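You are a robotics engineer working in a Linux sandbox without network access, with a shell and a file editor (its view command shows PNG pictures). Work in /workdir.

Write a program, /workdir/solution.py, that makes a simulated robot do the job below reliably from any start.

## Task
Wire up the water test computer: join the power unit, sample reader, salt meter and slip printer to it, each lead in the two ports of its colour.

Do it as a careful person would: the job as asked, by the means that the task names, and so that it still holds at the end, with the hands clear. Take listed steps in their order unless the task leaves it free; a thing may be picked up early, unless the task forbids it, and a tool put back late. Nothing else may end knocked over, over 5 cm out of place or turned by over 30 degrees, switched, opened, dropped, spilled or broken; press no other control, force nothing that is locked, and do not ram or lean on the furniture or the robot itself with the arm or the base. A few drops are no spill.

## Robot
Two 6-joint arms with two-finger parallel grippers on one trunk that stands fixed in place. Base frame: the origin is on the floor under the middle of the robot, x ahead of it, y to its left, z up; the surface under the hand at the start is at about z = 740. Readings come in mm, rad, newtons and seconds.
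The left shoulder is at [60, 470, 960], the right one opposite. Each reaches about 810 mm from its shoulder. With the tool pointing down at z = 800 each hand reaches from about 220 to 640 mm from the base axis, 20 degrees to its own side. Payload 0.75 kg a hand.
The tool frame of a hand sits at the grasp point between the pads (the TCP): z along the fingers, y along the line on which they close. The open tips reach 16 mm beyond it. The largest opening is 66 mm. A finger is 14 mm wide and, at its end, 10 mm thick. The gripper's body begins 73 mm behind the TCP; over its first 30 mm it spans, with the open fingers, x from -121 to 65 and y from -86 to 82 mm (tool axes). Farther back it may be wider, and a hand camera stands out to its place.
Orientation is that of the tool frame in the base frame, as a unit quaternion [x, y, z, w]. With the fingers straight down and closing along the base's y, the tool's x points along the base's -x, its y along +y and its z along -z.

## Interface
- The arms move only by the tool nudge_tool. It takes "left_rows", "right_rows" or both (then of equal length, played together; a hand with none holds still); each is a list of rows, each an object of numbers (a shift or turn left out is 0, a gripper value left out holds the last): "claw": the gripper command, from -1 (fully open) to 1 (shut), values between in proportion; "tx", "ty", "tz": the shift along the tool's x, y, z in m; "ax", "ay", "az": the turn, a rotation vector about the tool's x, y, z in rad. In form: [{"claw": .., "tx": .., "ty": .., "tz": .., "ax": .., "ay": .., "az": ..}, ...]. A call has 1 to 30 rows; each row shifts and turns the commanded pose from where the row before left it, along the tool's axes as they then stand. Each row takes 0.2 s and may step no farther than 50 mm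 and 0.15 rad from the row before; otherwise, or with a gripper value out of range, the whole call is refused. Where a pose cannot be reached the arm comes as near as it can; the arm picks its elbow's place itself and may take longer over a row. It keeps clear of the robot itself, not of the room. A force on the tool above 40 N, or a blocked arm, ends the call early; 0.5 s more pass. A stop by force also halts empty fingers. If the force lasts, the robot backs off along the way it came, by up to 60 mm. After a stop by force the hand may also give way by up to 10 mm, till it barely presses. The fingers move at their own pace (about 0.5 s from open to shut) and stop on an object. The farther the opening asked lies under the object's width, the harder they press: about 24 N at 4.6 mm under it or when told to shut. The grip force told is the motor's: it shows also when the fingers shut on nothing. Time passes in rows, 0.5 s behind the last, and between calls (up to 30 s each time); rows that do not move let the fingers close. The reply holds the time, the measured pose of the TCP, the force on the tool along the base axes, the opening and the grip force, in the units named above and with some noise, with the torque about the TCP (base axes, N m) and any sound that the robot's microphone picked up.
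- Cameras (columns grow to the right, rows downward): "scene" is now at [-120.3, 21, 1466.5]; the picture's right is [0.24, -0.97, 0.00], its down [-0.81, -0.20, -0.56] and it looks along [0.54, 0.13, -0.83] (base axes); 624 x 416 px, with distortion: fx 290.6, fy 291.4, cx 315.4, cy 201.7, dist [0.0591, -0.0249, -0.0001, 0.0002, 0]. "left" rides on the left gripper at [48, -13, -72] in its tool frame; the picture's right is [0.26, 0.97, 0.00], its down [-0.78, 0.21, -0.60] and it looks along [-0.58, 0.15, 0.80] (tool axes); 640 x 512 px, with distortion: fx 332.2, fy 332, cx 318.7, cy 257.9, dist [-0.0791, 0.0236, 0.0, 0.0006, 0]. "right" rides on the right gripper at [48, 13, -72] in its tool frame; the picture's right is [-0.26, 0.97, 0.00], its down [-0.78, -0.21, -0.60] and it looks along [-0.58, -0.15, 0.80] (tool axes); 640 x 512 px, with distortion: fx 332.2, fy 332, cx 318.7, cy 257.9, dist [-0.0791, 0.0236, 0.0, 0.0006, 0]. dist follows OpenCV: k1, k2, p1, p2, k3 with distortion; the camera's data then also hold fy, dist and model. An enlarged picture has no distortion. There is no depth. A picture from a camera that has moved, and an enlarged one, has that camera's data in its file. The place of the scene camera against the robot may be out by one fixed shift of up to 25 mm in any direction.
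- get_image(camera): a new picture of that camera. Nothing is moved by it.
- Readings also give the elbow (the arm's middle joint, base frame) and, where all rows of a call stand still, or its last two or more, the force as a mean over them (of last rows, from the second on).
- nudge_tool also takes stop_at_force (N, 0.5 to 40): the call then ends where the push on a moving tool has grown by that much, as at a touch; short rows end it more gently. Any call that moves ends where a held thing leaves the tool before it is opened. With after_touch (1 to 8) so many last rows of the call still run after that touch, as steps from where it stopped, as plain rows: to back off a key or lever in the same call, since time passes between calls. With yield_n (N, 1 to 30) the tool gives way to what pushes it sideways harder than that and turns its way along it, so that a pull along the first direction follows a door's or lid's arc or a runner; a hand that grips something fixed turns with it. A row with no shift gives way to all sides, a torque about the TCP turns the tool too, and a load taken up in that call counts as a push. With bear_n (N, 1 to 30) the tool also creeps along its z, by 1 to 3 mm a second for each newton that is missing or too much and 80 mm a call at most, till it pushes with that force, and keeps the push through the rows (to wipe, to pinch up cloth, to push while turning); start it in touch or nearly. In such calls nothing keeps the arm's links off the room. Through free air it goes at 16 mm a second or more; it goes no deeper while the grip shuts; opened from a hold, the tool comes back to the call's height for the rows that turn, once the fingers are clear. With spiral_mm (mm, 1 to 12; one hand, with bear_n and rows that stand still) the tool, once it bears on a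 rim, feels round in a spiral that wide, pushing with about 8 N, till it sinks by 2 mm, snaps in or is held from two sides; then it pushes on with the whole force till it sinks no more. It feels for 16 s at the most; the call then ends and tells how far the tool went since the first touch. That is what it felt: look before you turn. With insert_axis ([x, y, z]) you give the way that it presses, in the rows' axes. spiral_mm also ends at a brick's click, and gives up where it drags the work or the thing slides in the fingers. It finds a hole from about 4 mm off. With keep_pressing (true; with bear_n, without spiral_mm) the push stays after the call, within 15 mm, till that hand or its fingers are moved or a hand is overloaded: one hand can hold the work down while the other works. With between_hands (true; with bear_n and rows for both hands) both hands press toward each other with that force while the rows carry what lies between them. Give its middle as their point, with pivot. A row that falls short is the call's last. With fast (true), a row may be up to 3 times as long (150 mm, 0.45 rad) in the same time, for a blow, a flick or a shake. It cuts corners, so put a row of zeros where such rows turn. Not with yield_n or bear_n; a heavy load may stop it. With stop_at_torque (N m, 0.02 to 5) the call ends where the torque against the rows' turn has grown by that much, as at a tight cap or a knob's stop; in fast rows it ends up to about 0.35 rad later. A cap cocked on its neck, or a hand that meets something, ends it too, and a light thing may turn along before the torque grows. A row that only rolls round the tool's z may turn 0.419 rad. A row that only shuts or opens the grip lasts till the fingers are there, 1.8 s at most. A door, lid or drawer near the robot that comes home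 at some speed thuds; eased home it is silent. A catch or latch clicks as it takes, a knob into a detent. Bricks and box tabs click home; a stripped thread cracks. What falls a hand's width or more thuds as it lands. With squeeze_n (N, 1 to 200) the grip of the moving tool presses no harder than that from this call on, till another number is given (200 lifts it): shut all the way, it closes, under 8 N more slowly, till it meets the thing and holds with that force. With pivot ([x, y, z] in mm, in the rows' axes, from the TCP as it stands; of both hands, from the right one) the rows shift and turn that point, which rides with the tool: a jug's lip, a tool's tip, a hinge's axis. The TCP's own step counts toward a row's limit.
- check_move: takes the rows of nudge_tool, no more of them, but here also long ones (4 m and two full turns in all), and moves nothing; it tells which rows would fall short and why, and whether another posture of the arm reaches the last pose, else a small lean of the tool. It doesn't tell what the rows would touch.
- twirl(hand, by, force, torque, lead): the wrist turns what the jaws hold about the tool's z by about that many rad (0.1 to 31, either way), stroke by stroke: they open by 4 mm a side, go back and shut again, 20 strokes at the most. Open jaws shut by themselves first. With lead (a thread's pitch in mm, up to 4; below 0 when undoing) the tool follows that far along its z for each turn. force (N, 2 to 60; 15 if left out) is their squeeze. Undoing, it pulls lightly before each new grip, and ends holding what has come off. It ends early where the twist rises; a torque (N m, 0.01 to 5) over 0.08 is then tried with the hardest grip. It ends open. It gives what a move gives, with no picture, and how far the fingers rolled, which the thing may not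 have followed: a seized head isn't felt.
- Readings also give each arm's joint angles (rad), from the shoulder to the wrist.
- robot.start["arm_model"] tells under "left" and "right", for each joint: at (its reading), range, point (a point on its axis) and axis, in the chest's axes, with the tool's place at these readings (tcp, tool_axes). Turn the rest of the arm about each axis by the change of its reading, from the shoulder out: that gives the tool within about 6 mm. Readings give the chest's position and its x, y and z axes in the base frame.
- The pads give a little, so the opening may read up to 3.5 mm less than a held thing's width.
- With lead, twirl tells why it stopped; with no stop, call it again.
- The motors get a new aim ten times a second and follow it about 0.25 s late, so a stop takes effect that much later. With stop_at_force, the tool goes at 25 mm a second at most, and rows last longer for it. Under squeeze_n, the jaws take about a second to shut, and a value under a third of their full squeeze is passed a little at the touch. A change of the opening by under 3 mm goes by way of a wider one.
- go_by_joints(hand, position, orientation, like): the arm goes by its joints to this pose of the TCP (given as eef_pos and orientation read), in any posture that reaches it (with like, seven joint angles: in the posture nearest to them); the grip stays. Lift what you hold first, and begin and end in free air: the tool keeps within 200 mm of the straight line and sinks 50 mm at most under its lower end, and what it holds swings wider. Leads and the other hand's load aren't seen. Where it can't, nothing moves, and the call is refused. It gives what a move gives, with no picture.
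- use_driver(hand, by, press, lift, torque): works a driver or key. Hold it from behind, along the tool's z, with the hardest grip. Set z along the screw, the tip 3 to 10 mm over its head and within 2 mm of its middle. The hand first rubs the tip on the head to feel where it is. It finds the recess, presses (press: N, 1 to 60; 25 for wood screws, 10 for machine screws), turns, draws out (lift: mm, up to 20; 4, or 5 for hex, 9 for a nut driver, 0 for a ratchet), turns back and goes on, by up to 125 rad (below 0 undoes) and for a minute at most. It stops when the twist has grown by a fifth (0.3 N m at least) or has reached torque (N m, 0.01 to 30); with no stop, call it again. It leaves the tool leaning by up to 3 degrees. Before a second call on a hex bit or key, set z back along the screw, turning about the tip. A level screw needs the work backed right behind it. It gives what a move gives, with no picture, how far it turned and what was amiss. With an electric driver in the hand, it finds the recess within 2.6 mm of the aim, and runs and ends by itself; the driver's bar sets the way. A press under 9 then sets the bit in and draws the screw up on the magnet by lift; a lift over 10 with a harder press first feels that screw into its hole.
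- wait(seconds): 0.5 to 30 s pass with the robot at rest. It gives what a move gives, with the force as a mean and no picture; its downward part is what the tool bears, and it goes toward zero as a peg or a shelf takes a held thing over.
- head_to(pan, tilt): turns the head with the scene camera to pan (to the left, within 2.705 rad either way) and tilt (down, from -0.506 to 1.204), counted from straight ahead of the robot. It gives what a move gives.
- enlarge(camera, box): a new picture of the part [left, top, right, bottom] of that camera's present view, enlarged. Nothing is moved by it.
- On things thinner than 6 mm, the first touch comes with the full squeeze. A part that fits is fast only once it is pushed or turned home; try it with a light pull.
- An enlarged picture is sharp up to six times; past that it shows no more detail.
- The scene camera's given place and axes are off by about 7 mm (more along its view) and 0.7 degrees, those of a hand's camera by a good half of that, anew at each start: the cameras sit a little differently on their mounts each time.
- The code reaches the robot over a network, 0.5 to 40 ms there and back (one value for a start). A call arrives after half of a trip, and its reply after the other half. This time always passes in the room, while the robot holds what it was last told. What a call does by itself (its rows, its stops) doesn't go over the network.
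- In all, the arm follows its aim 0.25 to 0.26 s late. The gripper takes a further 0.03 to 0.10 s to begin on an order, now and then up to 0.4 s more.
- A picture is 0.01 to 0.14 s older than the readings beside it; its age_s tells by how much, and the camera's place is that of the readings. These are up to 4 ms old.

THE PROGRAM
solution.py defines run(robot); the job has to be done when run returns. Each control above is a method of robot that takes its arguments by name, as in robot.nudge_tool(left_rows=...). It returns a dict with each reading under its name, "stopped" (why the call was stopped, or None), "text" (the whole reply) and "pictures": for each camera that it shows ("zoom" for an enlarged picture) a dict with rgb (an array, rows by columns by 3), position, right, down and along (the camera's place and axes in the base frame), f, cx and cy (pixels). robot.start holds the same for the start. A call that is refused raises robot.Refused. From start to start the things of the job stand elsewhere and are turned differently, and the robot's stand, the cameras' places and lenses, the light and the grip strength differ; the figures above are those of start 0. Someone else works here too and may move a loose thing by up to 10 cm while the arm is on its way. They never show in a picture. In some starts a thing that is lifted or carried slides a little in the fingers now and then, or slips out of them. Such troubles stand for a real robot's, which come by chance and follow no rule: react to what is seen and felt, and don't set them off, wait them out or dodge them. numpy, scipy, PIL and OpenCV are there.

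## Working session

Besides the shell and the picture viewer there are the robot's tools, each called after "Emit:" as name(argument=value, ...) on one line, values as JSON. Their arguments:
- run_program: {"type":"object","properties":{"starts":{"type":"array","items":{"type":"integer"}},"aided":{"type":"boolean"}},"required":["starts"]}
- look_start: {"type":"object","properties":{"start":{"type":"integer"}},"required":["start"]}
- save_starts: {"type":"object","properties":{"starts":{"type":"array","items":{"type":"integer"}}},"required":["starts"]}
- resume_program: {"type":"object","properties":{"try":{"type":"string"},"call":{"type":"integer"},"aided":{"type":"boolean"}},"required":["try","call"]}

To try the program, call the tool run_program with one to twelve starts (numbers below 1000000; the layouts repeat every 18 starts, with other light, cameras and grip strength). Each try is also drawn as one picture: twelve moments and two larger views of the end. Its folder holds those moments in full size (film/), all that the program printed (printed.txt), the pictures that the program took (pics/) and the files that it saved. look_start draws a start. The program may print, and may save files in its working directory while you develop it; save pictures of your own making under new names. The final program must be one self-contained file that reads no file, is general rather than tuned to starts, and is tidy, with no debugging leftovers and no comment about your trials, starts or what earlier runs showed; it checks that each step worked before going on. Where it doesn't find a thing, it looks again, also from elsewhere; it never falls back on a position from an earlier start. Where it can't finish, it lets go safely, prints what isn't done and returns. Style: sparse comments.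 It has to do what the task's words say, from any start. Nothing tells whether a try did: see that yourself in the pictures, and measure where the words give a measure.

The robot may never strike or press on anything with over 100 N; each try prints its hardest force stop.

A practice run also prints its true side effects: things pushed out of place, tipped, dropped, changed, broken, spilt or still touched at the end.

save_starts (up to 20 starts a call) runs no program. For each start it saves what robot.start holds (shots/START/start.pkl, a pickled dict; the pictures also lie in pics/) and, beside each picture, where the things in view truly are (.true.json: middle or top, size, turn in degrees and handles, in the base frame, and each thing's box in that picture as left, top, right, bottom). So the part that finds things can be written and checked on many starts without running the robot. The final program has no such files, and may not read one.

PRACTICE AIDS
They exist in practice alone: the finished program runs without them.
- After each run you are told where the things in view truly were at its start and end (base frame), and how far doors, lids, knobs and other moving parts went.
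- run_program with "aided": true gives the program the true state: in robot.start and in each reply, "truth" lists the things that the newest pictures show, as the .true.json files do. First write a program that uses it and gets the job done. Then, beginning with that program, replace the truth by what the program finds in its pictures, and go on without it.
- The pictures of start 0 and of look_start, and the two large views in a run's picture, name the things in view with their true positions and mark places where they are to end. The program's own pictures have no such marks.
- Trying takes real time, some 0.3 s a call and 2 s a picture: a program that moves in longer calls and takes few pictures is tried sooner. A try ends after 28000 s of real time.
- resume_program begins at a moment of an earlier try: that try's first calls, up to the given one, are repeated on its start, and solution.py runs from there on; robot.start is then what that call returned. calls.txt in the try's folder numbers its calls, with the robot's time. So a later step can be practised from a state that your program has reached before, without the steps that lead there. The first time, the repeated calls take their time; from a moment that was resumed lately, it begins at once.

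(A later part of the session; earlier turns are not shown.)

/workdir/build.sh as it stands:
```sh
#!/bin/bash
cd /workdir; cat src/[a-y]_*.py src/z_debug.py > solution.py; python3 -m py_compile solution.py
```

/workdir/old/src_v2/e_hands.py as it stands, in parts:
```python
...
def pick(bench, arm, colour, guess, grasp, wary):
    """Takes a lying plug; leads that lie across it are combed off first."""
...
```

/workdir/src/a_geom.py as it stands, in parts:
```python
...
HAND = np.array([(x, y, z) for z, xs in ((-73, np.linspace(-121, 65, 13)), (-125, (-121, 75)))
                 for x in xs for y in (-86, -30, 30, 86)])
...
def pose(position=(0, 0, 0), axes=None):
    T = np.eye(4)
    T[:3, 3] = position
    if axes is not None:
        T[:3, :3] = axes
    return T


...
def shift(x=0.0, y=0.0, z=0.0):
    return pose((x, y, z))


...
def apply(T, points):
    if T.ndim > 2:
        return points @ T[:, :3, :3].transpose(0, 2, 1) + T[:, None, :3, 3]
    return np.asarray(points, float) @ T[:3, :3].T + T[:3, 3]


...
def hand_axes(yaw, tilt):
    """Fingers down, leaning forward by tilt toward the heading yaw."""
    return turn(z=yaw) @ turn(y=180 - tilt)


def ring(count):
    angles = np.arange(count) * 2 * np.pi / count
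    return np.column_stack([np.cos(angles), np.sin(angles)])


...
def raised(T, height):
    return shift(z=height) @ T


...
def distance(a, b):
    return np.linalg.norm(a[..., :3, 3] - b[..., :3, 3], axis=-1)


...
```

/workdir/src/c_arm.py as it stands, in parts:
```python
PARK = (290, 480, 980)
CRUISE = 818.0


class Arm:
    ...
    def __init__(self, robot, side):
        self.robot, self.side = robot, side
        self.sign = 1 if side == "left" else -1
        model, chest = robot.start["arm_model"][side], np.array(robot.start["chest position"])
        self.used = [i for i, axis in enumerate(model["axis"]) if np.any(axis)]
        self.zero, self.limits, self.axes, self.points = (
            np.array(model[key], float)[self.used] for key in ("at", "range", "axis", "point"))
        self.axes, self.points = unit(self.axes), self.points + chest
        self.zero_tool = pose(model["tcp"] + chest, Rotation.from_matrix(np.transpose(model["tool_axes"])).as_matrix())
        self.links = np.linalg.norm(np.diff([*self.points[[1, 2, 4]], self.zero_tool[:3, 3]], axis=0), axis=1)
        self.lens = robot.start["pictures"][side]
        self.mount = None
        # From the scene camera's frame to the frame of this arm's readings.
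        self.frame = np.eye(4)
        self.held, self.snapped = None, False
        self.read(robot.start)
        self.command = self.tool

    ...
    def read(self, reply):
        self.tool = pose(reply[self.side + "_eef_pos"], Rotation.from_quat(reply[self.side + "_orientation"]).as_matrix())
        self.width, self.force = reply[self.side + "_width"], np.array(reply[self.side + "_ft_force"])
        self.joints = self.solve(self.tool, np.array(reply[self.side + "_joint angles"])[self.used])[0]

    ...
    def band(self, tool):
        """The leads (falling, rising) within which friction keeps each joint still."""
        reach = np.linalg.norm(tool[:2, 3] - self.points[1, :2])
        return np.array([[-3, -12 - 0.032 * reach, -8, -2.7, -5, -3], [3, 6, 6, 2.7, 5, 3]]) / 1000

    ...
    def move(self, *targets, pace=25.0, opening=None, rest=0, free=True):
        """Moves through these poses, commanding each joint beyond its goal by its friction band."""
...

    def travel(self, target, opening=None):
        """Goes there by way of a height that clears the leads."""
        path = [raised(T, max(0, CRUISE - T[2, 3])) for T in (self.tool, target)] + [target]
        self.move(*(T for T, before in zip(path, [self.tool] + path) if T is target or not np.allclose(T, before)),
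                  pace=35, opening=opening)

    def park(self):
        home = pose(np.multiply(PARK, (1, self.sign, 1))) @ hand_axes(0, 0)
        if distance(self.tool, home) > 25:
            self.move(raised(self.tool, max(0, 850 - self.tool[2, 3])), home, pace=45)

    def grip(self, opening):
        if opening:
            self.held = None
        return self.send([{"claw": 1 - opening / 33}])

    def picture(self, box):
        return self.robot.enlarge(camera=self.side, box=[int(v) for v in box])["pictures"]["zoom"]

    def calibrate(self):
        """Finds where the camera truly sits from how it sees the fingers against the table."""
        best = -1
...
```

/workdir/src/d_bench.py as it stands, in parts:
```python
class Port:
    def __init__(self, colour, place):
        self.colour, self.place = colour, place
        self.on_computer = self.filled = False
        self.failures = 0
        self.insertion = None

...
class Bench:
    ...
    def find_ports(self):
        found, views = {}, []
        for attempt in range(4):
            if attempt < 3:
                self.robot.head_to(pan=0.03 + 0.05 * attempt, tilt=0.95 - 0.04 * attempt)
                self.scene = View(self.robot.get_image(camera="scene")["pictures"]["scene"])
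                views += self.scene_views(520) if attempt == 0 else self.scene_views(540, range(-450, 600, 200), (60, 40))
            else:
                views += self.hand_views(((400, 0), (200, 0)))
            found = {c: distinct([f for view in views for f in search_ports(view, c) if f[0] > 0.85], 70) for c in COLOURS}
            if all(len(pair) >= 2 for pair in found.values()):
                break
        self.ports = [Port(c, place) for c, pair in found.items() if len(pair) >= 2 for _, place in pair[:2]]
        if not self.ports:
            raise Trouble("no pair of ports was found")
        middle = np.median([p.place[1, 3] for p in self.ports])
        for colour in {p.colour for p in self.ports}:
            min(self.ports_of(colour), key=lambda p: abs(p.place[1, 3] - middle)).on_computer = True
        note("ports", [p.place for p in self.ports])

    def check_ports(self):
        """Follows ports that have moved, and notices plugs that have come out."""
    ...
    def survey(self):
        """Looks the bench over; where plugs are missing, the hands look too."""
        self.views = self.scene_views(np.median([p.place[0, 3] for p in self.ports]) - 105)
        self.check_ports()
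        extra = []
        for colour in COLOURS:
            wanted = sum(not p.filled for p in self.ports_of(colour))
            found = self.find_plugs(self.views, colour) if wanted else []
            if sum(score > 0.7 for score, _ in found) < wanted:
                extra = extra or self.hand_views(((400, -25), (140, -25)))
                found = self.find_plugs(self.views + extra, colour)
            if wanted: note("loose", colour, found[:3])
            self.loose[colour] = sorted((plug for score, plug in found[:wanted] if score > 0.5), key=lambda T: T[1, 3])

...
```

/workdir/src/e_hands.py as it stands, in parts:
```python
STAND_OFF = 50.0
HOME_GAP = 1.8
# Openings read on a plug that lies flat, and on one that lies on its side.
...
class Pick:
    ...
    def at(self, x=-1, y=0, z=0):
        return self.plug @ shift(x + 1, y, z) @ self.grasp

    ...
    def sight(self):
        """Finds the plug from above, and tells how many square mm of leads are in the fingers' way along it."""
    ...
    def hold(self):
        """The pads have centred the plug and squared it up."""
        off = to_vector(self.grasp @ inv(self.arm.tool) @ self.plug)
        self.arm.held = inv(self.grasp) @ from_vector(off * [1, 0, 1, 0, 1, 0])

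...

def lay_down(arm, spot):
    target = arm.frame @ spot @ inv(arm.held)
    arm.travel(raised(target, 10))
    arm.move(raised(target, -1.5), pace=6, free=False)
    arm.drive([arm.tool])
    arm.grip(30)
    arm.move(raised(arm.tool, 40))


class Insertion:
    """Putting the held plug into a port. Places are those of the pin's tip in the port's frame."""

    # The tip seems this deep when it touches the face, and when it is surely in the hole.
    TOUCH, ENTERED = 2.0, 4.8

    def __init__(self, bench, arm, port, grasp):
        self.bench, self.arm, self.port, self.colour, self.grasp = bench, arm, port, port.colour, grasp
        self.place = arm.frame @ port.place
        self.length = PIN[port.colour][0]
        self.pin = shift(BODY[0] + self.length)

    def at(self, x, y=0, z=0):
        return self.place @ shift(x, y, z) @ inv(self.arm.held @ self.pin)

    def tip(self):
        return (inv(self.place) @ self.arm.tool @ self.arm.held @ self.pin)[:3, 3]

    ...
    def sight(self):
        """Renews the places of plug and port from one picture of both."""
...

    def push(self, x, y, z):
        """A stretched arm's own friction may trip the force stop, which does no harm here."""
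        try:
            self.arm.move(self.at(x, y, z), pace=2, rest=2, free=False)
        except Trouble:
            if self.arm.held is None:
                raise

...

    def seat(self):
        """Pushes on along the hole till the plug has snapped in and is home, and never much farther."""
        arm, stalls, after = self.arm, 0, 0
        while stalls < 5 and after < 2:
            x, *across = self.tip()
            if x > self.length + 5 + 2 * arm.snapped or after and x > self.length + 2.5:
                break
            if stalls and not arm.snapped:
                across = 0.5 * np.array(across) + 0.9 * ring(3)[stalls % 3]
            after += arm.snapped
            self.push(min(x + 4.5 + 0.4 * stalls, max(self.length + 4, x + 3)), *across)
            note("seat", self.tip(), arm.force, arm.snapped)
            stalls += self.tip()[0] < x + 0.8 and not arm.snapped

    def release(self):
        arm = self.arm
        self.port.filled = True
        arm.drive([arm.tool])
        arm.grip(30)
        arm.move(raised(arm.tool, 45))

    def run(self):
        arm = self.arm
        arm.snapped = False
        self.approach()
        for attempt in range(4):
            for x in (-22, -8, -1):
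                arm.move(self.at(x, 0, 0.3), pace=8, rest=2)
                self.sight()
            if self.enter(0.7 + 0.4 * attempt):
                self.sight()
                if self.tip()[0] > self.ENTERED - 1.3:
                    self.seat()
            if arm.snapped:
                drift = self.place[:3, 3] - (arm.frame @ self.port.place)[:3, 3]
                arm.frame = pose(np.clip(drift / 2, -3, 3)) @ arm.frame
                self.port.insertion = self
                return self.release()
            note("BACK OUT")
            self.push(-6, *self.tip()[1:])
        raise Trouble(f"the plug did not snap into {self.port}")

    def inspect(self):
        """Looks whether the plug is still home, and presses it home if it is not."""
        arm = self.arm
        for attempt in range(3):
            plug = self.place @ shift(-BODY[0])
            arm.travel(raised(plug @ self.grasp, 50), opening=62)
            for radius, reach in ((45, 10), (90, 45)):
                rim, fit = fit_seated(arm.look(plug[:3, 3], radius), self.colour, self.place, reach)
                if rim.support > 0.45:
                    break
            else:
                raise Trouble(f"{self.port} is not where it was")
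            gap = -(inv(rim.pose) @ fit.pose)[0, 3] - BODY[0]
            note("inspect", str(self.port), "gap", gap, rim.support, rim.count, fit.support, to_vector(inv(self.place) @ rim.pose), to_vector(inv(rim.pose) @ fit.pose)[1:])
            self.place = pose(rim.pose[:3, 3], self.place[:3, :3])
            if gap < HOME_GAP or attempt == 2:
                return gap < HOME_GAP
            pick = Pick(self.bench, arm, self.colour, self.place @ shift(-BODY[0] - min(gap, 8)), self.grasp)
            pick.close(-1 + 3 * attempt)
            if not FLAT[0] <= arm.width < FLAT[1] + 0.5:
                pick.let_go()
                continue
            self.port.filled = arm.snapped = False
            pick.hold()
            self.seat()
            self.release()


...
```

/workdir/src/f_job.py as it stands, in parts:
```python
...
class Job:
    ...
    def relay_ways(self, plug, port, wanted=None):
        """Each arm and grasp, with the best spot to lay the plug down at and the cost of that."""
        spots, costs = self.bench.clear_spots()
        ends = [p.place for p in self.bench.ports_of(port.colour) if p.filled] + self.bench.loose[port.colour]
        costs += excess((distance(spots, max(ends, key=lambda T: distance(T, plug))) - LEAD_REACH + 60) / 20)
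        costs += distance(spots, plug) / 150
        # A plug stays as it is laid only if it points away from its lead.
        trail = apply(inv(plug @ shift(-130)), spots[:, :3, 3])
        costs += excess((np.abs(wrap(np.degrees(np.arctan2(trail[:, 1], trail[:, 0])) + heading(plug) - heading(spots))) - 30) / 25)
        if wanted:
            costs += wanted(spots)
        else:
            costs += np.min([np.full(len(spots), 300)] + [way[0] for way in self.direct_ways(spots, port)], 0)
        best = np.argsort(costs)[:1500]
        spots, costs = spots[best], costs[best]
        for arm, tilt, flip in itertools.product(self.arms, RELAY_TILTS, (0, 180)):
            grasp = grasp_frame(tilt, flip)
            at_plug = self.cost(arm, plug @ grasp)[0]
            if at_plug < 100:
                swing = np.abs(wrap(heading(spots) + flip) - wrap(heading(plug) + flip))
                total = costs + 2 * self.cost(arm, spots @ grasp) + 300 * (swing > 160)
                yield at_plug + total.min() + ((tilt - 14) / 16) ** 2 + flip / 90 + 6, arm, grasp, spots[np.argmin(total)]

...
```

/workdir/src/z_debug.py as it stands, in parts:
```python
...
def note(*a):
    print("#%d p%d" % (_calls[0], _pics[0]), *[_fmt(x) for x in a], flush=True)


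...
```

```bash
cd /workdir; python3 - <<'E'
s=open('src/e_hands.py').read()
a=s.index('    def push(self'); b=s.index('    def release')
s=s[:a]+'''    def push(self, x, y, z, pace=3):
        """A stretched arm's own friction may trip the force stop, which does no harm here."""
        try:
            self.arm.move(self.at(x, y, z), pace=pace, rest=2, free=False)
        except Trouble:
            if self.arm.held is None:
                raise

    def enter(self, width):
        """Presses the pin lightly on the face and steers it round the mouth till it goes in."""
        trim, last = np.array([0, 0.4]), np.inf
        for step, aim in enumerate(np.vstack([np.zeros((3, 2)), width * ring(7)[[2, 4, 6, 1, 3, 5, 0]]])):
            x, *across = self.tip()
            if x > min(self.length - 4, 6.5):
                return
            if x < max(self.ENTERED - 0.8, last + 0.3):
                trim = np.clip(0.7 * trim + 0.6 * (aim - across), -3, 3) if step else trim
                across = aim + trim
            self.push(max(x, 0.5) + min(3.4 + 0.3 * step, 5), *across)
            last = x
            note("enter", self.tip(), self.arm.force)

    def seat(self):
        """Pushes on along the hole, harder at each stall, till the plug has snapped in and is home."""
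        arm, stalls, after = self.arm, 0, 0
        while stalls < 7 and after < 2:
            x, y, z = self.tip()
            if x > self.length + 5 + 2 * arm.snapped or after and x > self.length + 2.5:
                break
            after += arm.snapped
            self.push(x + 4.8 + stalls * (0.5 if arm.snapped else 1.1), y + 0.6 * (stalls > 1) * (-1) ** stalls, z, pace=8)
            note("seat", self.tip(), arm.force, arm.snapped)
            stalls += self.tip()[0] < x + 1.0 and not arm.snapped

'''+s[b:]
s=s.replace('''            if self.enter(0.7 + 0.4 * attempt):
                self.sight()
                if self.tip()[0] > self.ENTERED - 1.3:
                    self.seat()
''','''            self.enter(0.7 + 0.4 * attempt)
            self.sight()
            if self.tip()[0] > self.ENTERED:
                self.seat()
''')
s=s.replace('''    # The tip seems this deep when it touches the face, and when it is surely in the hole.
    TOUCH, ENTERED = 2.0, 4.8
''','''    # Deeper than this, the tip is in the hole and not on the face.
    ENTERED = 4.0
''')
s=s.replace('''            if gap < HOME_GAP or attempt == 2:
                return gap < HOME_GAP
''','''            if gap < HOME_GAP + 0.5 * attempt or attempt == 2:
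                return gap < HOME_GAP + 1
''').replace("HOME_GAP = 1.8","HOME_GAP = 1.0")
s=s.replace('''            pick.hold()
            self.seat()
''','''            pick.hold()
            self.seat(home=True)
''').replace('''    def seat(self):
        """Pushes on along the hole, harder at each stall, till the plug has snapped in and is home."""
        arm, stalls, after = self.arm, 0, 0
        while stalls < 7 and after < 2:
''','''    def seat(self, tries=7):
        """Pushes on along the hole, harder at each stall, till the plug has snapped in and is home."""
        arm, stalls, after = self.arm, 0, 0
        while stalls < tries and after < 2:
''').replace("self.seat(home=True)","self.seat(3 + 3 * attempt)")
open('src/e_hands.py','w').write(s)

s=open('src/c_arm.py').read()
a=s.index('    def travel(self'); b=s.index('    def grip(self')
s=s[:a]+'''    def travel(self, target, opening=None):
        """Goes there at a height that clears the leads, and along a lane that clears the devices."""
        ends = [raised(T, max(0, CRUISE - T[2, 3])) for T in (self.tool, target)]
        lane = []
        if abs(target[1, 3] - self.tool[1, 3]) > 25:
            for T in ends:
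                T = shift(min(0, self.front - LANE - T[0, 3])) @ T
                body = apply(T, HAND)
                lane.append(raised(T, np.max(OVERHEAD - body[body[:, 0] > self.front - 10, 2], initial=0)))
        path = [self.tool]
        for T in (ends[0], *lane, ends[1]):
            if min(distance(T, path[-1]), distance(T, target)) > 4:
                path.append(T)
        self.move(*path[1:], target, pace=35, opening=opening)

    def park(self):
        home = pose(np.multiply(PARK, (1, self.sign, 1))) @ hand_axes(0, 0)
        if distance(self.tool, home) > 25:
            self.travel(home)

'''+s[b:]
s=s.replace("CRUISE = 818.0\n","CRUISE, OVERHEAD, LANE = 818.0, 885.0, 65.0\n")
s=s.replace('''        self.held, self.snapped = None, False
''','''        self.front = np.inf
        self.held, self.snapped = None, False
''')
s=s.replace("[[-3, -12 - 0.032 * reach, -8, -2.7, -5, -3], [3, 6, 6, 2.7, 5, 3]]","[[-3, -13 - 0.032 * reach, -8, -2.7, -5, -3], [3, 7, 6, 2.7, 5, 3]]")
open('src/c_arm.py','w').write(s)

s=open('src/d_bench.py').read()
s=s.replace('''        note("ports", [p.place for p in self.ports])
''','''        self.set_lanes()
        note("ports", [p.place for p in self.ports])

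    def set_lanes(self):
        for arm in self.arms:
            arm.front = min(p.place[0, 3] for p in self.ports) + arm.frame[0, 3]
''')
s=s.replace('''        self.check_ports()
        extra''','''        self.check_ports()
        self.set_lanes()
        extra''')
s=s.replace("self.failures = 0\n","self.failures = self.relays = 0\n")
open('src/d_bench.py','w').write(s)
s=open('src/f_job.py').read()
s=s.replace("+ flip / 90 + 6, arm","+ flip / 90 + 6 + 5 * port.relays, arm")
s=s.replace('''                lay_down(arm, spot)
''','''                lay_down(arm, spot)
                port.relays += not wanted
''')
open('src/f_job.py','w').write(s)
E
grep -n "self.front" src/*.py | head; ./build.sh; free -m
```

```text
src/c_arm.py:24:        self.front = np.inf
src/c_arm.py:167:                T = shift(min(0, self.front - LANE - T[0, 3])) @ T
src/c_arm.py:169:                lane.append(raised(T, np.max(OVERHEAD - body[body[:, 0] > self.front - 10, 2], initial=0)))
               total        used        free      shared  buff/cache   available
Mem:            3987         321        3632          13         257        3665
Swap:              0           0           0
```

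```bash
cd /workdir && cat build.sh && wc -l src/*.py && cat src/a_geom.py src/c_arm.py
```

```text
#!/bin/bash
cd /workdir; cat src/[a-y]_*.py src/z_debug.py > solution.py; python3 -m py_compile solution.py
  118 src/a_geom.py
  446 src/b_vision.py
  216 src/c_arm.py
  152 src/d_bench.py
  325 src/e_hands.py
  207 src/f_job.py
   92 src/z_debug.py
 1556 total
"""Wires up the water test computer: eight plugs into the ports of their colours."""
import itertools

import cv2
import numpy as np
from scipy import ndimage
from scipy.spatial.transform import Rotation

TABLE = 740.0
DEVICES = {"black": "power unit", "blue": "sample reader", "red": "salt meter", "yellow": "slip printer"}
COLOURS = tuple(DEVICES)
DEVICE_TOP = {"black": 826, "blue": 843, "red": 820, "yellow": 870}
COMPUTER_TOP = 815

# Plug frame: origin in the middle of the body, x toward the pin, z up.
BODY = np.array([15.0, 9.0, 7.5])
BODY_ROUND = 2.9
BOOT = ((-15.0, 4.87), (-25.0, 3.13))
PIN = {"black": (10.0, 2.3, 2.3), "red": (14.0, 1.8, 1.8), "blue": (9.0, 6.0, 2.3), "yellow": (13.0, 6.0, 4.0)}
FLAT_PINS = ("blue", "yellow")

# Port frame: origin in the middle of the hole's mouth, x into the device, z up.
DISC = 15.0
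PORT_HEIGHT = 40.0
HOLE = {"black": (3.2, 3.2), "red": (2.2, 2.2), "blue": (6.5, 2.8), "yellow": (6.5, 4.5)}

# Finger corners as (x, outward from the pad, z) in the tool frame: at the tip, and 40 mm behind it.
FINGER = np.array([[5, 0, 16], [-5, 0, 16], [5, 1.5, 16], [-5, 1.5, 16],
                   [12.8, 3.7, -24], [-19, 3.7, -24], [12.8, 19.5, -24], [-12.8, 19.5, -24]])
HAND = np.array([(x, y, z) for z, xs in ((-73, np.linspace(-121, 65, 13)), (-125, (-121, 75)))
                 for x in xs for y in (-86, -30, 30, 86)])

# Points round a lying plug that the fingers may pass, by (x, y, z) in its frame.
AROUND = np.stack(np.meshgrid(np.arange(-30, 40.0), np.arange(-14, 15), np.arange(0, 31, 5), indexing="ij"), -1)

# Points at a lead's height all over the table.
MAP_STEP = 1.5
MAP = np.stack(np.meshgrid(np.arange(100, 620, MAP_STEP), np.arange(-600, 660, MAP_STEP), [TABLE + 3], indexing="ij"), -1)[:, :, 0]


class Trouble(Exception):
    """A step did not work out."""


def pose(position=(0, 0, 0), axes=None):
    T = np.eye(4)
    T[:3, 3] = position
    if axes is not None:
        T[:3, :3] = axes
    return T


def turn(x=0.0, y=0.0, z=0.0):
    return pose(axes=Rotation.from_euler("xyz", [x, y, z], degrees=True).as_matrix())


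def shift(x=0.0, y=0.0, z=0.0):
    return pose((x, y, z))


def inv(T):
    return pose(-T[:3, :3].T @ T[:3, 3], T[:3, :3].T)


def apply(T, points):
    if T.ndim > 2:
        return points @ T[:, :3, :3].transpose(0, 2, 1) + T[:, None, :3, 3]
    return np.asarray(points, float) @ T[:3, :3].T + T[:3, 3]


def to_vector(T):
    return np.r_[T[:3, 3], Rotation.from_matrix(T[:3, :3]).as_rotvec()]


def from_vector(v):
    return pose(v[:3], Rotation.from_rotvec(v[3:]).as_matrix())


def heading(T):
    return np.degrees(np.arctan2(T[..., 1, 0], T[..., 0, 0]))


def wrap(degrees):
    return (degrees + 180) % 360 - 180


def unit(v):
    return v / np.maximum(np.linalg.norm(v, axis=-1, keepdims=True), 1e-9)


def hand_axes(yaw, tilt):
    """Fingers down, leaning forward by tilt toward the heading yaw."""
    return turn(z=yaw) @ turn(y=180 - tilt)


def ring(count):
    angles = np.arange(count) * 2 * np.pi / count
    return np.column_stack([np.cos(angles), np.sin(angles)])


def corners(half):
    return np.array(list(itertools.product((-1, 1), repeat=3))) * np.asarray(half, float)


def raised(T, height):
    return shift(z=height) @ T


def level(T):
    return pose(T[:3, 3]) @ turn(z=heading(T))


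def distance(a, b):
    return np.linalg.norm(a[..., :3, 3] - b[..., :3, 3], axis=-1)


def excess(x):
    return np.maximum(x, 0) ** 2


PARK = (290, 480, 980)
CRUISE, OVERHEAD, LANE = 818.0, 885.0, 65.0


class Arm:
    """One arm: kinematics, moves that allow for the joints' friction, and its camera."""

    def __init__(self, robot, side):
        self.robot, self.side = robot, side
        self.sign = 1 if side == "left" else -1
        model, chest = robot.start["arm_model"][side], np.array(robot.start["chest position"])
        self.used = [i for i, axis in enumerate(model["axis"]) if np.any(axis)]
        self.zero, self.limits, self.axes, self.points = (
            np.array(model[key], float)[self.used] for key in ("at", "range", "axis", "point"))
        self.axes, self.points = unit(self.axes), self.points + chest
        self.zero_tool = pose(model["tcp"] + chest, Rotation.from_matrix(np.transpose(model["tool_axes"])).as_matrix())
        self.links = np.linalg.norm(np.diff([*self.points[[1, 2, 4]], self.zero_tool[:3, 3]], axis=0), axis=1)
        self.lens = robot.start["pictures"][side]
        self.mount = None
        # From the scene camera's frame to the frame of this arm's readings.
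        self.frame = np.eye(4)
        self.front = np.inf
        self.held, self.snapped = None, False
        self.read(robot.start)
        self.command = self.tool

    def forward(self, joints):
        T, axes, points = np.eye(4), [], []
        for axis, point, angle in zip(self.axes, self.points, joints - self.zero):
            axes.append(T[:3, :3] @ axis)
            points.append(apply(T, point))
            R = cv2.Rodrigues(axis * angle)[0]
            T = T @ pose(point - R @ point, R)
        T = T @ self.zero_tool
        return T, np.vstack([np.cross(axes, T[:3, 3] - points).T, np.transpose(axes)])

    def solve(self, target, seed=None):
        """Joint angles for a tool pose, and by how many mm they miss it."""
        joints = np.array(self.joints if seed is None else seed, float)
        weight = np.repeat([1, 200], 3)
        for _ in range(40):
            T, J = self.forward(joints)
            miss = np.r_[target[:3, 3] - T[:3, 3], cv2.Rodrigues(target[:3, :3] @ T[:3, :3].T)[0].ravel()] * weight
            if np.linalg.norm(miss) < 0.01:
                break
            J = J * weight[:, None]
            step = J.T @ np.linalg.solve(J @ J.T + 9 * np.eye(6), miss)
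            joints = np.clip(joints + step * min(1, 0.4 / np.abs(step).max()), *self.limits.T)
        return joints, np.linalg.norm(miss)

    def stretch(self, tools):
        """The wrist's distance from the shoulder, as a share of the most that it can be."""
        wrist = tools[..., :3, 3] - self.links[2] * tools[..., :3, 2]
        return np.linalg.norm(wrist - self.points[1], axis=-1) / self.links[:2].sum()

    def strain(self, tools):
        """How awkward these tool poses are for the joints and for the plate that the arms stand on."""
        upper, fore, hand = self.links
        along = tools[:, :3, 2]
        way = tools[:, :3, 3] - hand * along - self.points[1]
        span, out = np.linalg.norm(way, axis=1), unit(way * [1, 1, 0])
        slope = np.arcsin(way[:, 2] / span) - np.arccos(np.clip((span ** 2 + fore ** 2 - upper ** 2) / (2 * span * fore), -1, 1))
        outward, sideways = np.sum(along * out, 1), np.abs(np.cross(out, along)[:, 2])
        ahead = outward * np.cos(slope) + along[:, 2] * np.sin(slope)
        bend = outward * np.sin(slope) - along[:, 2] * np.cos(slope)
        yaw = wrap(heading(tools) + 180)
        roll = np.maximum(np.abs(yaw - np.degrees(np.arctan2(out[:, 1], out[:, 0]))), np.abs(yaw) + 20)
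        body = apply(tools, HAND)
        plate = np.minimum(190 - body[..., 0], 850 - body[..., 2]).max(1)
        return (excess((self.stretch(tools) - 0.92) / 0.018) + excess((0.3 - bend - 0.5 * sideways) / 0.08)
                + excess((-0.2 - ahead) / 0.06) + excess((roll - 105) / 14) + excess(plate / 5))

    def read(self, reply):
        self.tool = pose(reply[self.side + "_eef_pos"], Rotation.from_quat(reply[self.side + "_orientation"]).as_matrix())
        self.width, self.force = reply[self.side + "_width"], np.array(reply[self.side + "_ft_force"])
        self.joints = self.solve(self.tool, np.array(reply[self.side + "_joint angles"])[self.used])[0]

    def lead(self):
        """How far each joint's command is ahead of the joint."""
        return self.solve(self.command)[0] - self.joints

    def band(self, tool):
        """The leads (falling, rising) within which friction keeps each joint still."""
        reach = np.linalg.norm(tool[:2, 3] - self.points[1, :2])
        return np.array([[-3, -13 - 0.032 * reach, -8, -2.7, -5, -3], [3, 7, 6, 2.7, 5, 3]]) / 1000

    def rows(self, path, pace=25.0):
        rows, last = [], self.command
        for target in path:
            start, swing = last, to_vector(inv(last) @ target)[3:]
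            way = target[:3, 3] - start[:3, 3]
            count = int(max(np.linalg.norm(way) / pace, np.linalg.norm(swing) / max(0.12, pace / 400))) + 1
            for share in np.arange(1, count + 1) / count:
                now = pose(start[:3, 3] + share * way, start[:3, :3] @ Rotation.from_rotvec(share * swing).as_matrix())
                step = to_vector(inv(last) @ now) / [1000, 1000, 1000, 1, 1, 1]
                rows.append(dict(zip(("tx", "ty", "tz", "ax", "ay", "az"), step.tolist())))
                last = now
        return rows

    def can_follow(self, path):
        try:
            return "fall short" not in self.robot.check_move(**{self.side + "_rows": self.rows(path, 250)[:30]})["text"]
        except self.robot.Refused:
            return False

    def send(self, rows, **options):
        try:
            reply = self.robot.nudge_tool(**{self.side + "_rows": rows}, **options)
        except self.robot.Refused as refusal:
            raise Trouble(f"the {self.side} arm refused a move: {refusal}")
        self.read(reply)
        self.snapped |= "snap" in "".join(line for line in reply["text"].splitlines() if "heard" in line)
        if reply["stopped"] or "commanded pose" in reply["text"]:
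            self.command = self.tool
        if self.held is not None and self.width < 11:
            self.held = None
            raise Trouble("the plug slipped out of the fingers")
        return reply["stopped"]

    def drive(self, path, pace=25.0, opening=None, rest=0):
        """Commands these poses in turn, as they are."""
        rows = self.rows(path, pace) + [{}] * rest
        if opening is not None:
            rows[0]["claw"] = 1 - opening / 33
        self.command = path[-1]
        for first in range(0, len(rows), 30):
            stopped = self.send(rows[first:first + 30])
            if stopped:
                raise Trouble(f"the {self.side} arm was stopped: {stopped}")

    def move(self, *targets, pace=25.0, opening=None, rest=0, free=True):
        """Moves through these poses, commanding each joint beyond its goal by its friction band."""
        path, goal, lead = [], self.joints, self.lead()
        for target in targets:
            before, goal = goal, self.solve(target, goal)[0]
            band = self.band(target)
            lead = np.where(np.abs(goal - before) < 0.0008, np.clip(lead, *band), np.where(goal > before, band[1], band[0]))
            path.append(target @ inv(self.forward(goal)[0]) @ self.forward(goal + lead)[0])
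        self.drive(path, pace, opening, rest)
        if distance(self.tool, targets[-1]) > 30:
            self.command = self.tool
            raise Trouble(f"the {self.side} arm fell short")
        if free:
            # The true command is never told; what the joints did shows where it must be.
            lead, way = self.lead(), self.joints - before
            moved = (np.abs(way) > 0.003) & (way * (goal - before) > 0)
            likely = np.where(moved, np.where(way > 0, band[1], band[0]), np.clip(lead, *band))
            self.command = (self.command @ inv(self.forward(self.joints + lead)[0])
                            @ self.forward(self.joints + lead + 0.75 * (likely - lead))[0])

    def settle(self, target, tolerance, tries=3):
        """Moves to the pose and corrects till the miss along each base axis is within tolerance."""
        for _ in range(tries):
            self.move(target, rest=2)
            note("miss", self.tool[:3, 3] - target[:3, 3])
            if np.all(np.abs(self.tool[:3, 3] - target[:3, 3]) < tolerance):
                return

    def travel(self, target, opening=None):
        """Goes there at a height that clears the leads, and along a lane that clears the devices."""
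        ends = [raised(T, max(0, CRUISE - T[2, 3])) for T in (self.tool, target)]
        lane = []
        if abs(target[1, 3] - self.tool[1, 3]) > 25:
            for T in ends:
                T = shift(min(0, self.front - LANE - T[0, 3])) @ T
                body = apply(T, HAND)
                lane.append(raised(T, np.max(OVERHEAD - body[body[:, 0] > self.front - 10, 2], initial=0)))
        path = [self.tool]
        for T in (ends[0], *lane, ends[1]):
            if min(distance(T, path[-1]), distance(T, target)) > 4:
                path.append(T)
        self.move(*path[1:], target, pace=35, opening=opening)

    def park(self):
        home = pose(np.multiply(PARK, (1, self.sign, 1))) @ hand_axes(0, 0)
        if distance(self.tool, home) > 25:
            self.travel(home)

    def grip(self, opening):
        if opening:
            self.held = None
        return self.send([{"claw": 1 - opening / 33}])

    def picture(self, box):
        return self.robot.enlarge(camera=self.side, box=[int(v) for v in box])["pictures"]["zoom"]

    def calibrate(self):
        """Finds where the camera truly sits from how it sees the fingers against the table."""
        best = -1
        for yaw in (0, -45, 45):
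            self.move(pose((330, 200 * self.sign, 905)) @ hand_axes(yaw, -10), pace=40, opening=34)
            shots = []
            for opening in (34, 66):
                self.grip(opening)
                view = View(self.picture((120, 80, 520, 400)))
                view.camera = inv(self.tool) @ view.given
                shots.append((view, self.width))
            mount, support = fit_mount(shots)
            note("calibration", self.side, support, to_vector(inv(view.camera) @ mount))
            if support > best:
                best, self.mount = support, mount
            if best > 0.85:
                return

    def look(self, point, radius):
        """A view round this point, so many mm to each side, with the fingers masked."""
        c = apply(inv(self.tool @ self.mount), point)
        size = np.array(self.lens["rgb"].shape[1::-1])
        scale = self.lens["f"] / max(c[2], 30)
        half = size / 2 * np.clip(2 * radius * scale / size[1], 1 / 6, 1)
        middle = np.clip(c[:2] * scale + [self.lens["cx"], self.lens["cy"]], half, size - half)
        view = View(self.picture(np.r_[middle - half, middle + half]), self.tool @ self.mount)
        view.hide_fingers(self.tool, self.width)
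        return view
```

```bash
cd /workdir && cat src/d_bench.py src/f_job.py
```

```text
class Port:
    def __init__(self, colour, place):
        self.colour, self.place = colour, place
        self.on_computer = self.filled = False
        self.failures = self.relays = 0
        self.insertion = None

    def __str__(self):
        return f"the {self.colour} port of the {'computer' if self.on_computer else DEVICES[self.colour]}"


class Bench:
    """What the cameras show of ports and leads, in the scene camera's frame."""

    def __init__(self, robot, arms):
        self.robot, self.arms = robot, arms
        self.ports, self.views, self.loose = [], [], {}
        # What the hand cameras saw from close by: (colour, pose, whether a plug lay there).
        self.sightings = []

    def ports_of(self, colour):
        return sorted((p for p in self.ports if p.colour == colour), key=lambda p: p.place[1, 3])

    def depth(self, points):
        """How far behind the devices' faces these points lie."""
        xs, ys = np.transpose([p.place[:2, 3] for p in self.ports])
        return points[..., 0] - xs[np.argmin(np.abs(points[..., 1:2] - ys), -1)]

    def on_table(self, points):
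        ys, depth = [p.place[1, 3] for p in self.ports], self.depth(points)
        return (depth < -18) & (depth > -360) & (points[..., 1] > min(ys) - 170) & (points[..., 1] < max(ys) + 200)

    def crowding(self, tools):
        """How close the hand comes to table, devices and seated plugs in these tool poses."""
        body = apply(tools, HAND)
        room = body[..., 2] - TABLE - 12
        for port in self.ports:
            x, y = np.moveaxis(body[..., :2] - port.place[:2, 3], -1, 0)
            half, top = (50, COMPUTER_TOP) if port.on_computer else (80, DEVICE_TOP[port.colour])
            top = np.where(port.on_computer & (x > 95), 1020, np.minimum(top, 845 + x))
            room = np.where((np.abs(y) < half) & (x > -10), np.minimum(room, body[..., 2] - top), room)
            if port.filled:
                room = np.where((np.abs(y) < 32) & (x > -55), np.minimum(room, body[..., 2] - 785), room)
        fingers = apply(tools, np.vstack([finger(side, 30) for side in (-1, 1)]))
        return excess((15 - room.min(1)) / 5) + excess((self.depth(fingers).max(1) + 8) / 2.5)

    def scene_views(self, x, ys=(390, 30, -330), half=(84, 56)):
        for arm in self.arms:
            arm.park()
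        middles = self.scene.project([[x, y, TABLE] for y in ys])
        boxes = np.clip(np.hstack([middles - half, middles + half]), 0, np.tile(self.scene.size, 2))
        return [View(self.robot.enlarge(camera="scene", box=[int(v) for v in box])["pictures"]["zoom"]) for box in boxes]

    def hand_views(self, stands):
        """Views from above the table's near side, from each (sideways offset, tilt) of each arm."""
        views = []
        for arm in self.arms:
            for y, tilt in stands:
                arm.move(pose((285, y * arm.sign, 935)) @ hand_axes(0, tilt), pace=45, opening=66)
                views.append(arm.look(arm.tool[:3, 3], 500))
                views[-1].camera = inv(arm.frame) @ views[-1].camera
            arm.park()
        return views

    def find_ports(self):
        found, views = {}, []
        for attempt in range(4):
            if attempt < 3:
                self.robot.head_to(pan=0.03 + 0.05 * attempt, tilt=0.95 - 0.04 * attempt)
                self.scene = View(self.robot.get_image(camera="scene")["pictures"]["scene"])
                views += self.scene_views(520) if attempt == 0 else self.scene_views(540, range(-450, 600, 200), (60, 40))
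            else:
                views += self.hand_views(((400, 0), (200, 0)))
            found = {c: distinct([f for view in views for f in search_ports(view, c) if f[0] > 0.85], 70) for c in COLOURS}
            if all(len(pair) >= 2 for pair in found.values()):
                break
        self.ports = [Port(c, place) for c, pair in found.items() if len(pair) >= 2 for _, place in pair[:2]]
        if not self.ports:
            raise Trouble("no pair of ports was found")
        middle = np.median([p.place[1, 3] for p in self.ports])
        for colour in {p.colour for p in self.ports}:
            min(self.ports_of(colour), key=lambda p: abs(p.place[1, 3] - middle)).on_computer = True
        self.set_lanes()
        note("ports", [p.place for p in self.ports])

    def set_lanes(self):
        for arm in self.arms:
            arm.front = min(p.place[0, 3] for p in self.ports) + arm.frame[0, 3]

    def check_ports(self):
        """Follows ports that have moved, and notices plugs that have come out."""
        for colour in COLOURS:
            free = distinct([f for view in self.views for f in search_ports(view, colour)], 30)
            for port in self.ports_of(colour):
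                score, place = max((f for f in free if distance(f[1], port.place) < 125), key=lambda f: f[0], default=(0, None))
                if port.filled and score > 0.96: note("filled port scores", str(port), score)
                if score > 1.1:
                    if port.filled: note("CAME OUT", str(port))
                    port.filled = False
                    if distance(place, port.place) > 6:
                        note("PORT MOVED", str(port), place)
                        port.place = pose(place[:3, 3], port.place[:3, :3])

    def find_plugs(self, views, colour):
        seated = [p.place[:3, 3] for p in self.ports_of(colour) if p.filled]
        allowed = lambda p: self.on_table(p) and all(np.linalg.norm(p - end) < 560 for end in seated)
        found = distinct([f for view in views for f in search_plugs(view, colour, allowed)], 28)
        for seen_colour, seen, there in self.sightings:
            for k, (score, plug) in enumerate(found):
                if seen_colour == colour and distance(seen, plug) < 20:
                    found[k] = (max(score, 0.75), seen) if there else (score - 0.2, plug)
        return sorted(found, key=lambda f: -f[0])

    def survey(self):
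        """Looks the bench over; where plugs are missing, the hands look too."""
        self.views = self.scene_views(np.median([p.place[0, 3] for p in self.ports]) - 105)
        self.check_ports()
        self.set_lanes()
        extra = []
        for colour in COLOURS:
            wanted = sum(not p.filled for p in self.ports_of(colour))
            found = self.find_plugs(self.views, colour) if wanted else []
            if sum(score > 0.7 for score, _ in found) < wanted:
                extra = extra or self.hand_views(((400, -25), (140, -25)))
                found = self.find_plugs(self.views + extra, colour)
            if wanted: note("loose", colour, found[:3])
            self.loose[colour] = sorted((plug for score, plug in found[:wanted] if score > 0.5), key=lambda T: T[1, 3])

    def crossings(self, pair):
        """Where these two leads cross, as (upper colour, place), the farthest from the robot first."""
        kept = []
        for view in self.views + self.hand_views(((130, -35),)):
            for upper, lower, place in search_crossings(view, self.on_table):
                if {upper, lower} == set(pair) and all(np.linalg.norm(place - other) > 35 for _, other in kept):
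                    kept.append((upper, place))
        return sorted(kept, key=lambda crossing: -crossing[1][0])

    def clear_spots(self):
        """Poses at which a plug could be laid down, and how crowded each is."""
        taken = np.max([table_map(view, view.likeness(c, 0.6)) for view in self.views for c in COLOURS], 0) > 0.6
        room = ndimage.distance_transform_edt(~(taken & self.on_table(MAP))) * MAP_STEP
        places = MAP[::12, ::12].reshape(-1, 3) * [1, 1, 0] + [0, 0, TABLE + BODY[2]]
        depth = self.depth(places)
        places = places[(depth < -65) & (depth > -240) & self.on_table(places + [0, 120, 0]) & self.on_table(places - [0, 120, 0])]
        spots = np.tile([turn(z=yaw) for yaw in range(-90, 91, 18)], (len(places), 1, 1, 1))
        spots[..., :3, 3] = places[:, None]
        spots = spots.reshape(-1, 4, 4)
        along = apply(spots, np.array([[x, 0, 0] for x in (-22, -8, 8, 22)], float))
        room = sample_at(room, (along[..., 1::-1] - MAP[0, 0, 1::-1]) / MAP_STEP).min(1)
        return spots, excess((34 - room) / 8) + (heading(spots) / 50) ** 2


AWKWARD = 10.0
PORT_TILTS = (14, 20, 26, 32, 38, 44)
RELAY_TILTS = (-15, 0, 14, 26, 38)
LEAD_REACH = 400.0


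class Job:
    def __init__(self, robot):
        self.arms = [Arm(robot, side) for side in ("left", "right")]
        self.bench = Bench(robot, self.arms)
        self.relayed = None
        self.unhookings = 0
        self.apart = self.tangled = None
        self.doubtful = []

    def cost(self, arm, tools):
        cost = strain(self.bench, arm, tools)
        return cost + 100 * (cost > AWKWARD)

    def direct_ways(self, plugs, port):
        """Each arm and grasp, with what it costs to take each of these plugs straight to the port."""
        for arm, tilt in itertools.product(self.arms, PORT_TILTS):
            grasp = grasp_frame(tilt)
            tools = [port.place @ shift(-gap) @ grasp for gap in (BODY[0], STAND_OFF + 25)]
            at_port = self.cost(arm, tools).max() + excess((arm.stretch(arm.frame @ tools[0]) - 0.85) / 0.035)
            if at_port < 150:
                yield at_port + self.cost(arm, plugs @ grasp) + ((tilt - 17) / 16) ** 2, arm, grasp

    def relay_ways(self, plug, port, wanted=None):
        """Each arm and grasp, with the best spot to lay the plug down at and the cost of that."""
        spots, costs = self.bench.clear_spots()
        ends = [p.place for p in self.bench.ports_of(port.colour) if p.filled] + self.bench.loose[port.colour]
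        costs += excess((distance(spots, max(ends, key=lambda T: distance(T, plug))) - LEAD_REACH + 60) / 20)
        costs += distance(spots, plug) / 150
        # A plug stays as it is laid only if it points away from its lead.
        trail = apply(inv(plug @ shift(-130)), spots[:, :3, 3])
        costs += excess((np.abs(wrap(np.degrees(np.arctan2(trail[:, 1], trail[:, 0])) + heading(plug) - heading(spots))) - 30) / 25)
        if wanted:
            costs += wanted(spots)
        else:
            costs += np.min([np.full(len(spots), 300)] + [way[0] for way in self.direct_ways(spots, port)], 0)
        best = np.argsort(costs)[:1500]
        spots, costs = spots[best], costs[best]
        for arm, tilt, flip in itertools.product(self.arms, RELAY_TILTS, (0, 180)):
            grasp = grasp_frame(tilt, flip)
            at_plug = self.cost(arm, plug @ grasp)[0]
            if at_plug < 100:
                swing = np.abs(wrap(heading(spots) + flip) - wrap(heading(plug) + flip))
                total = costs + 2 * self.cost(arm, spots @ grasp) + 300 * (swing > 160)
                yield at_plug + total.min() + ((tilt - 14) / 16) ** 2 + flip / 90 + 6 + 5 * port.relays, arm, grasp, spots[np.argmin(total)]

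    def plan(self, plug, port, wanted=None):
        """The arm, its grasp, and the spot to relay the plug to if it cannot go straight to the port."""
        ways = [] if wanted else [(cost[0], arm, grasp, None) for cost, arm, grasp in self.direct_ways(plug[None], port) if cost[0] < 100]
        if min((way[0] for way in ways), default=np.inf) > 7 or port.failures > 2:
            ways += self.relay_ways(plug, port, wanted)
        luck = np.random.default_rng(port.failures)
        ways.sort(key=lambda way: way[0] + luck.uniform(0, 2 * port.failures))
        for cost, arm, grasp, spot in ways[:10]:
            goal = port.place @ shift(-BODY[0]) if spot is None else spot
            start, end = (arm.frame @ T @ grasp for T in (plug, goal))
            if arm.can_follow([raised(start, 60), start, raised(start, 60), raised(end, 30), end]):
                note("plan", str(port), plug, arm.side, "tilt", np.degrees(np.arcsin(grasp[0, 2])), "cost", cost, "spot", spot)
                return arm, grasp, spot
        raise Trouble(f"no arm reaches the {port.colour} plug")

    def carry(self, plug, port, wanted=None):
        arm, grasp, spot = self.plan(plug, port, wanted)
        self.relayed = None
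        try:
            if port.failures and spot is None:
                register(self.bench, arm, port.place[1, 3])
            Pick(self.bench, arm, port.colour, arm.frame @ plug, grasp).take(port.failures)
            if spot is None:
                Insertion(self.bench, arm, port, grasp).run()
            else:
                lay_down(arm, spot)
                port.relays += not wanted
                self.relayed = None if wanted else (spot, port)
        except Trouble:
            recover(self.bench, arm)
            raise

    def far_pair(self):
        """The two leads whose ports lie farthest apart: hooked together, they would not reach."""
        spans = {c: [p.place[1, 3] for p in self.bench.ports_of(c)] for c in COLOURS if self.bench.ports_of(c)}
        pairs = [pair for pair in itertools.combinations(spans, 2)
                 if max(spans[pair[0]][0] - spans[pair[1]][1], spans[pair[1]][0] - spans[pair[0]][1]) > 100]
        return pairs[0] if pairs else None

    def inner_end(self, colour, other):
        """The lead's loose plug and open port on the side of the other lead."""
        side = -1 if self.bench.ports_of(other)[0].place[1, 3] > self.bench.ports_of(colour)[0].place[1, 3] else 0
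        return self.bench.loose[colour][side], [p for p in self.bench.ports_of(colour) if not p.filled][side]

    def untangle(self):
        """The move that frees the first of the two far leads from the second, if it needs one."""
        first, second = self.apart
        if not (self.bench.loose[first] and self.bench.loose[second]):
            return None
        uppers = [upper for upper, _ in self.bench.crossings(self.apart)]
        note("crossings", uppers)
        if len(set(uppers)) == 2 and self.unhookings < 3:
            self.unhookings += 1
            upper, lower = self.apart if uppers[0] == first else self.apart[::-1]
            plug, port = self.inner_end(upper, lower)
            across = inv(self.inner_end(lower, upper)[0])
            side = -np.sign((across @ plug)[1, 3])
            return plug, port, lambda spots: ((side * (across @ spots)[:, 1, 3] - 70) / 8) ** 2
        if uppers.count(second) % 2:
            return self.inner_end(second, first)
        return None

    def next_move(self):
        """Each lead's short way first; the leads are then completed in the order of their devices."""
        bench, moves = self.bench, []
        if self.relayed:
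            spot, port = self.relayed
            for plug in bench.loose[port.colour]:
                if distance(plug, spot) < 50 and not port.filled:
                    return plug, port
        if self.tangled:
            move = self.untangle()
            if move and move[1].failures < 4:
                return move
            self.tangled = False
        for rank, colour in enumerate(COLOURS):
            plugs, ports = bench.loose[colour], [p for p in bench.ports_of(colour) if not p.filled]
            pairs = zip(plugs, ports) if len(plugs) == len(ports) else itertools.product(plugs, ports)
            turn_of = rank + 1 if len(ports) == 1 else 0
            if self.apart and colour == self.apart[1]:
                turn_of = max(turn_of, COLOURS.index(self.apart[0]) + 1.5)
            moves += [(1000 * turn_of + distance(plug, port.place) + 5000 * (port.failures // 3), plug, port)
                      for plug, port in pairs if port.failures < 10]
        return min(moves, key=lambda move: move[0])[1:] if moves else None

    def plug_in(self):
        bench, idle = self.bench, 0
        for _ in range(60):
            move = None
            try:
                bench.survey()
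                move = self.next_move()
                if move:
                    self.carry(*move)
            except Trouble as trouble:
                print(f"Trouble: {trouble}.")
                if move:
                    move[1].failures += 1
                else:
                    for arm in self.arms:
                        recover(bench, arm)
                continue
            idle = 0 if move else idle + 1
            if idle > 2 or idle and all(p.filled for p in bench.ports):
                return

    def inspect(self):
        """Goes over all plugs that are in, since a tug on a lead loosens a plug without a sound."""
        self.doubtful = []
        for arm in self.arms:
            for port in sorted(self.bench.ports, key=lambda p: arm.sign * p.place[1, 3]):
                try:
                    if port.filled and port.insertion.arm is arm and not port.insertion.inspect():
                        self.doubtful.append(port)
                except Trouble as trouble:
                    print(f"Trouble: {trouble}.")
                    self.doubtful.append(port)
                    recover(self.bench, arm)
            recover(self.bench, arm)
        return not self.doubtful

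    def work(self):
        bench = self.bench
        for arm in self.arms:
            arm.park()
        for arm in self.arms:
            arm.calibrate()
            arm.park()
        bench.find_ports()
        for arm in self.arms:
            register(bench, arm, 190 * arm.sign)
            arm.park()
        self.apart = self.far_pair()
        self.tangled = self.apart is not None
        for _ in range(3):
            self.plug_in()
            if self.inspect():
                return

    def report(self):
        missing = [str(p) for p in self.bench.ports if not p.filled or p in self.doubtful]
        missing += [f"the {c} ports (not found)" for c in COLOURS if not self.bench.ports_of(c)]
        print("Not done: no plug is surely home in " + ", ".join(missing) + "." if missing else "All four leads are plugged in.")


def run(robot):
    job = Job(robot)
    try:
        job.work()
    except Trouble as trouble:
        print(f"Trouble: {trouble}.")
    for arm in job.arms:
        recover(job.bench, arm)
    job.report()
```

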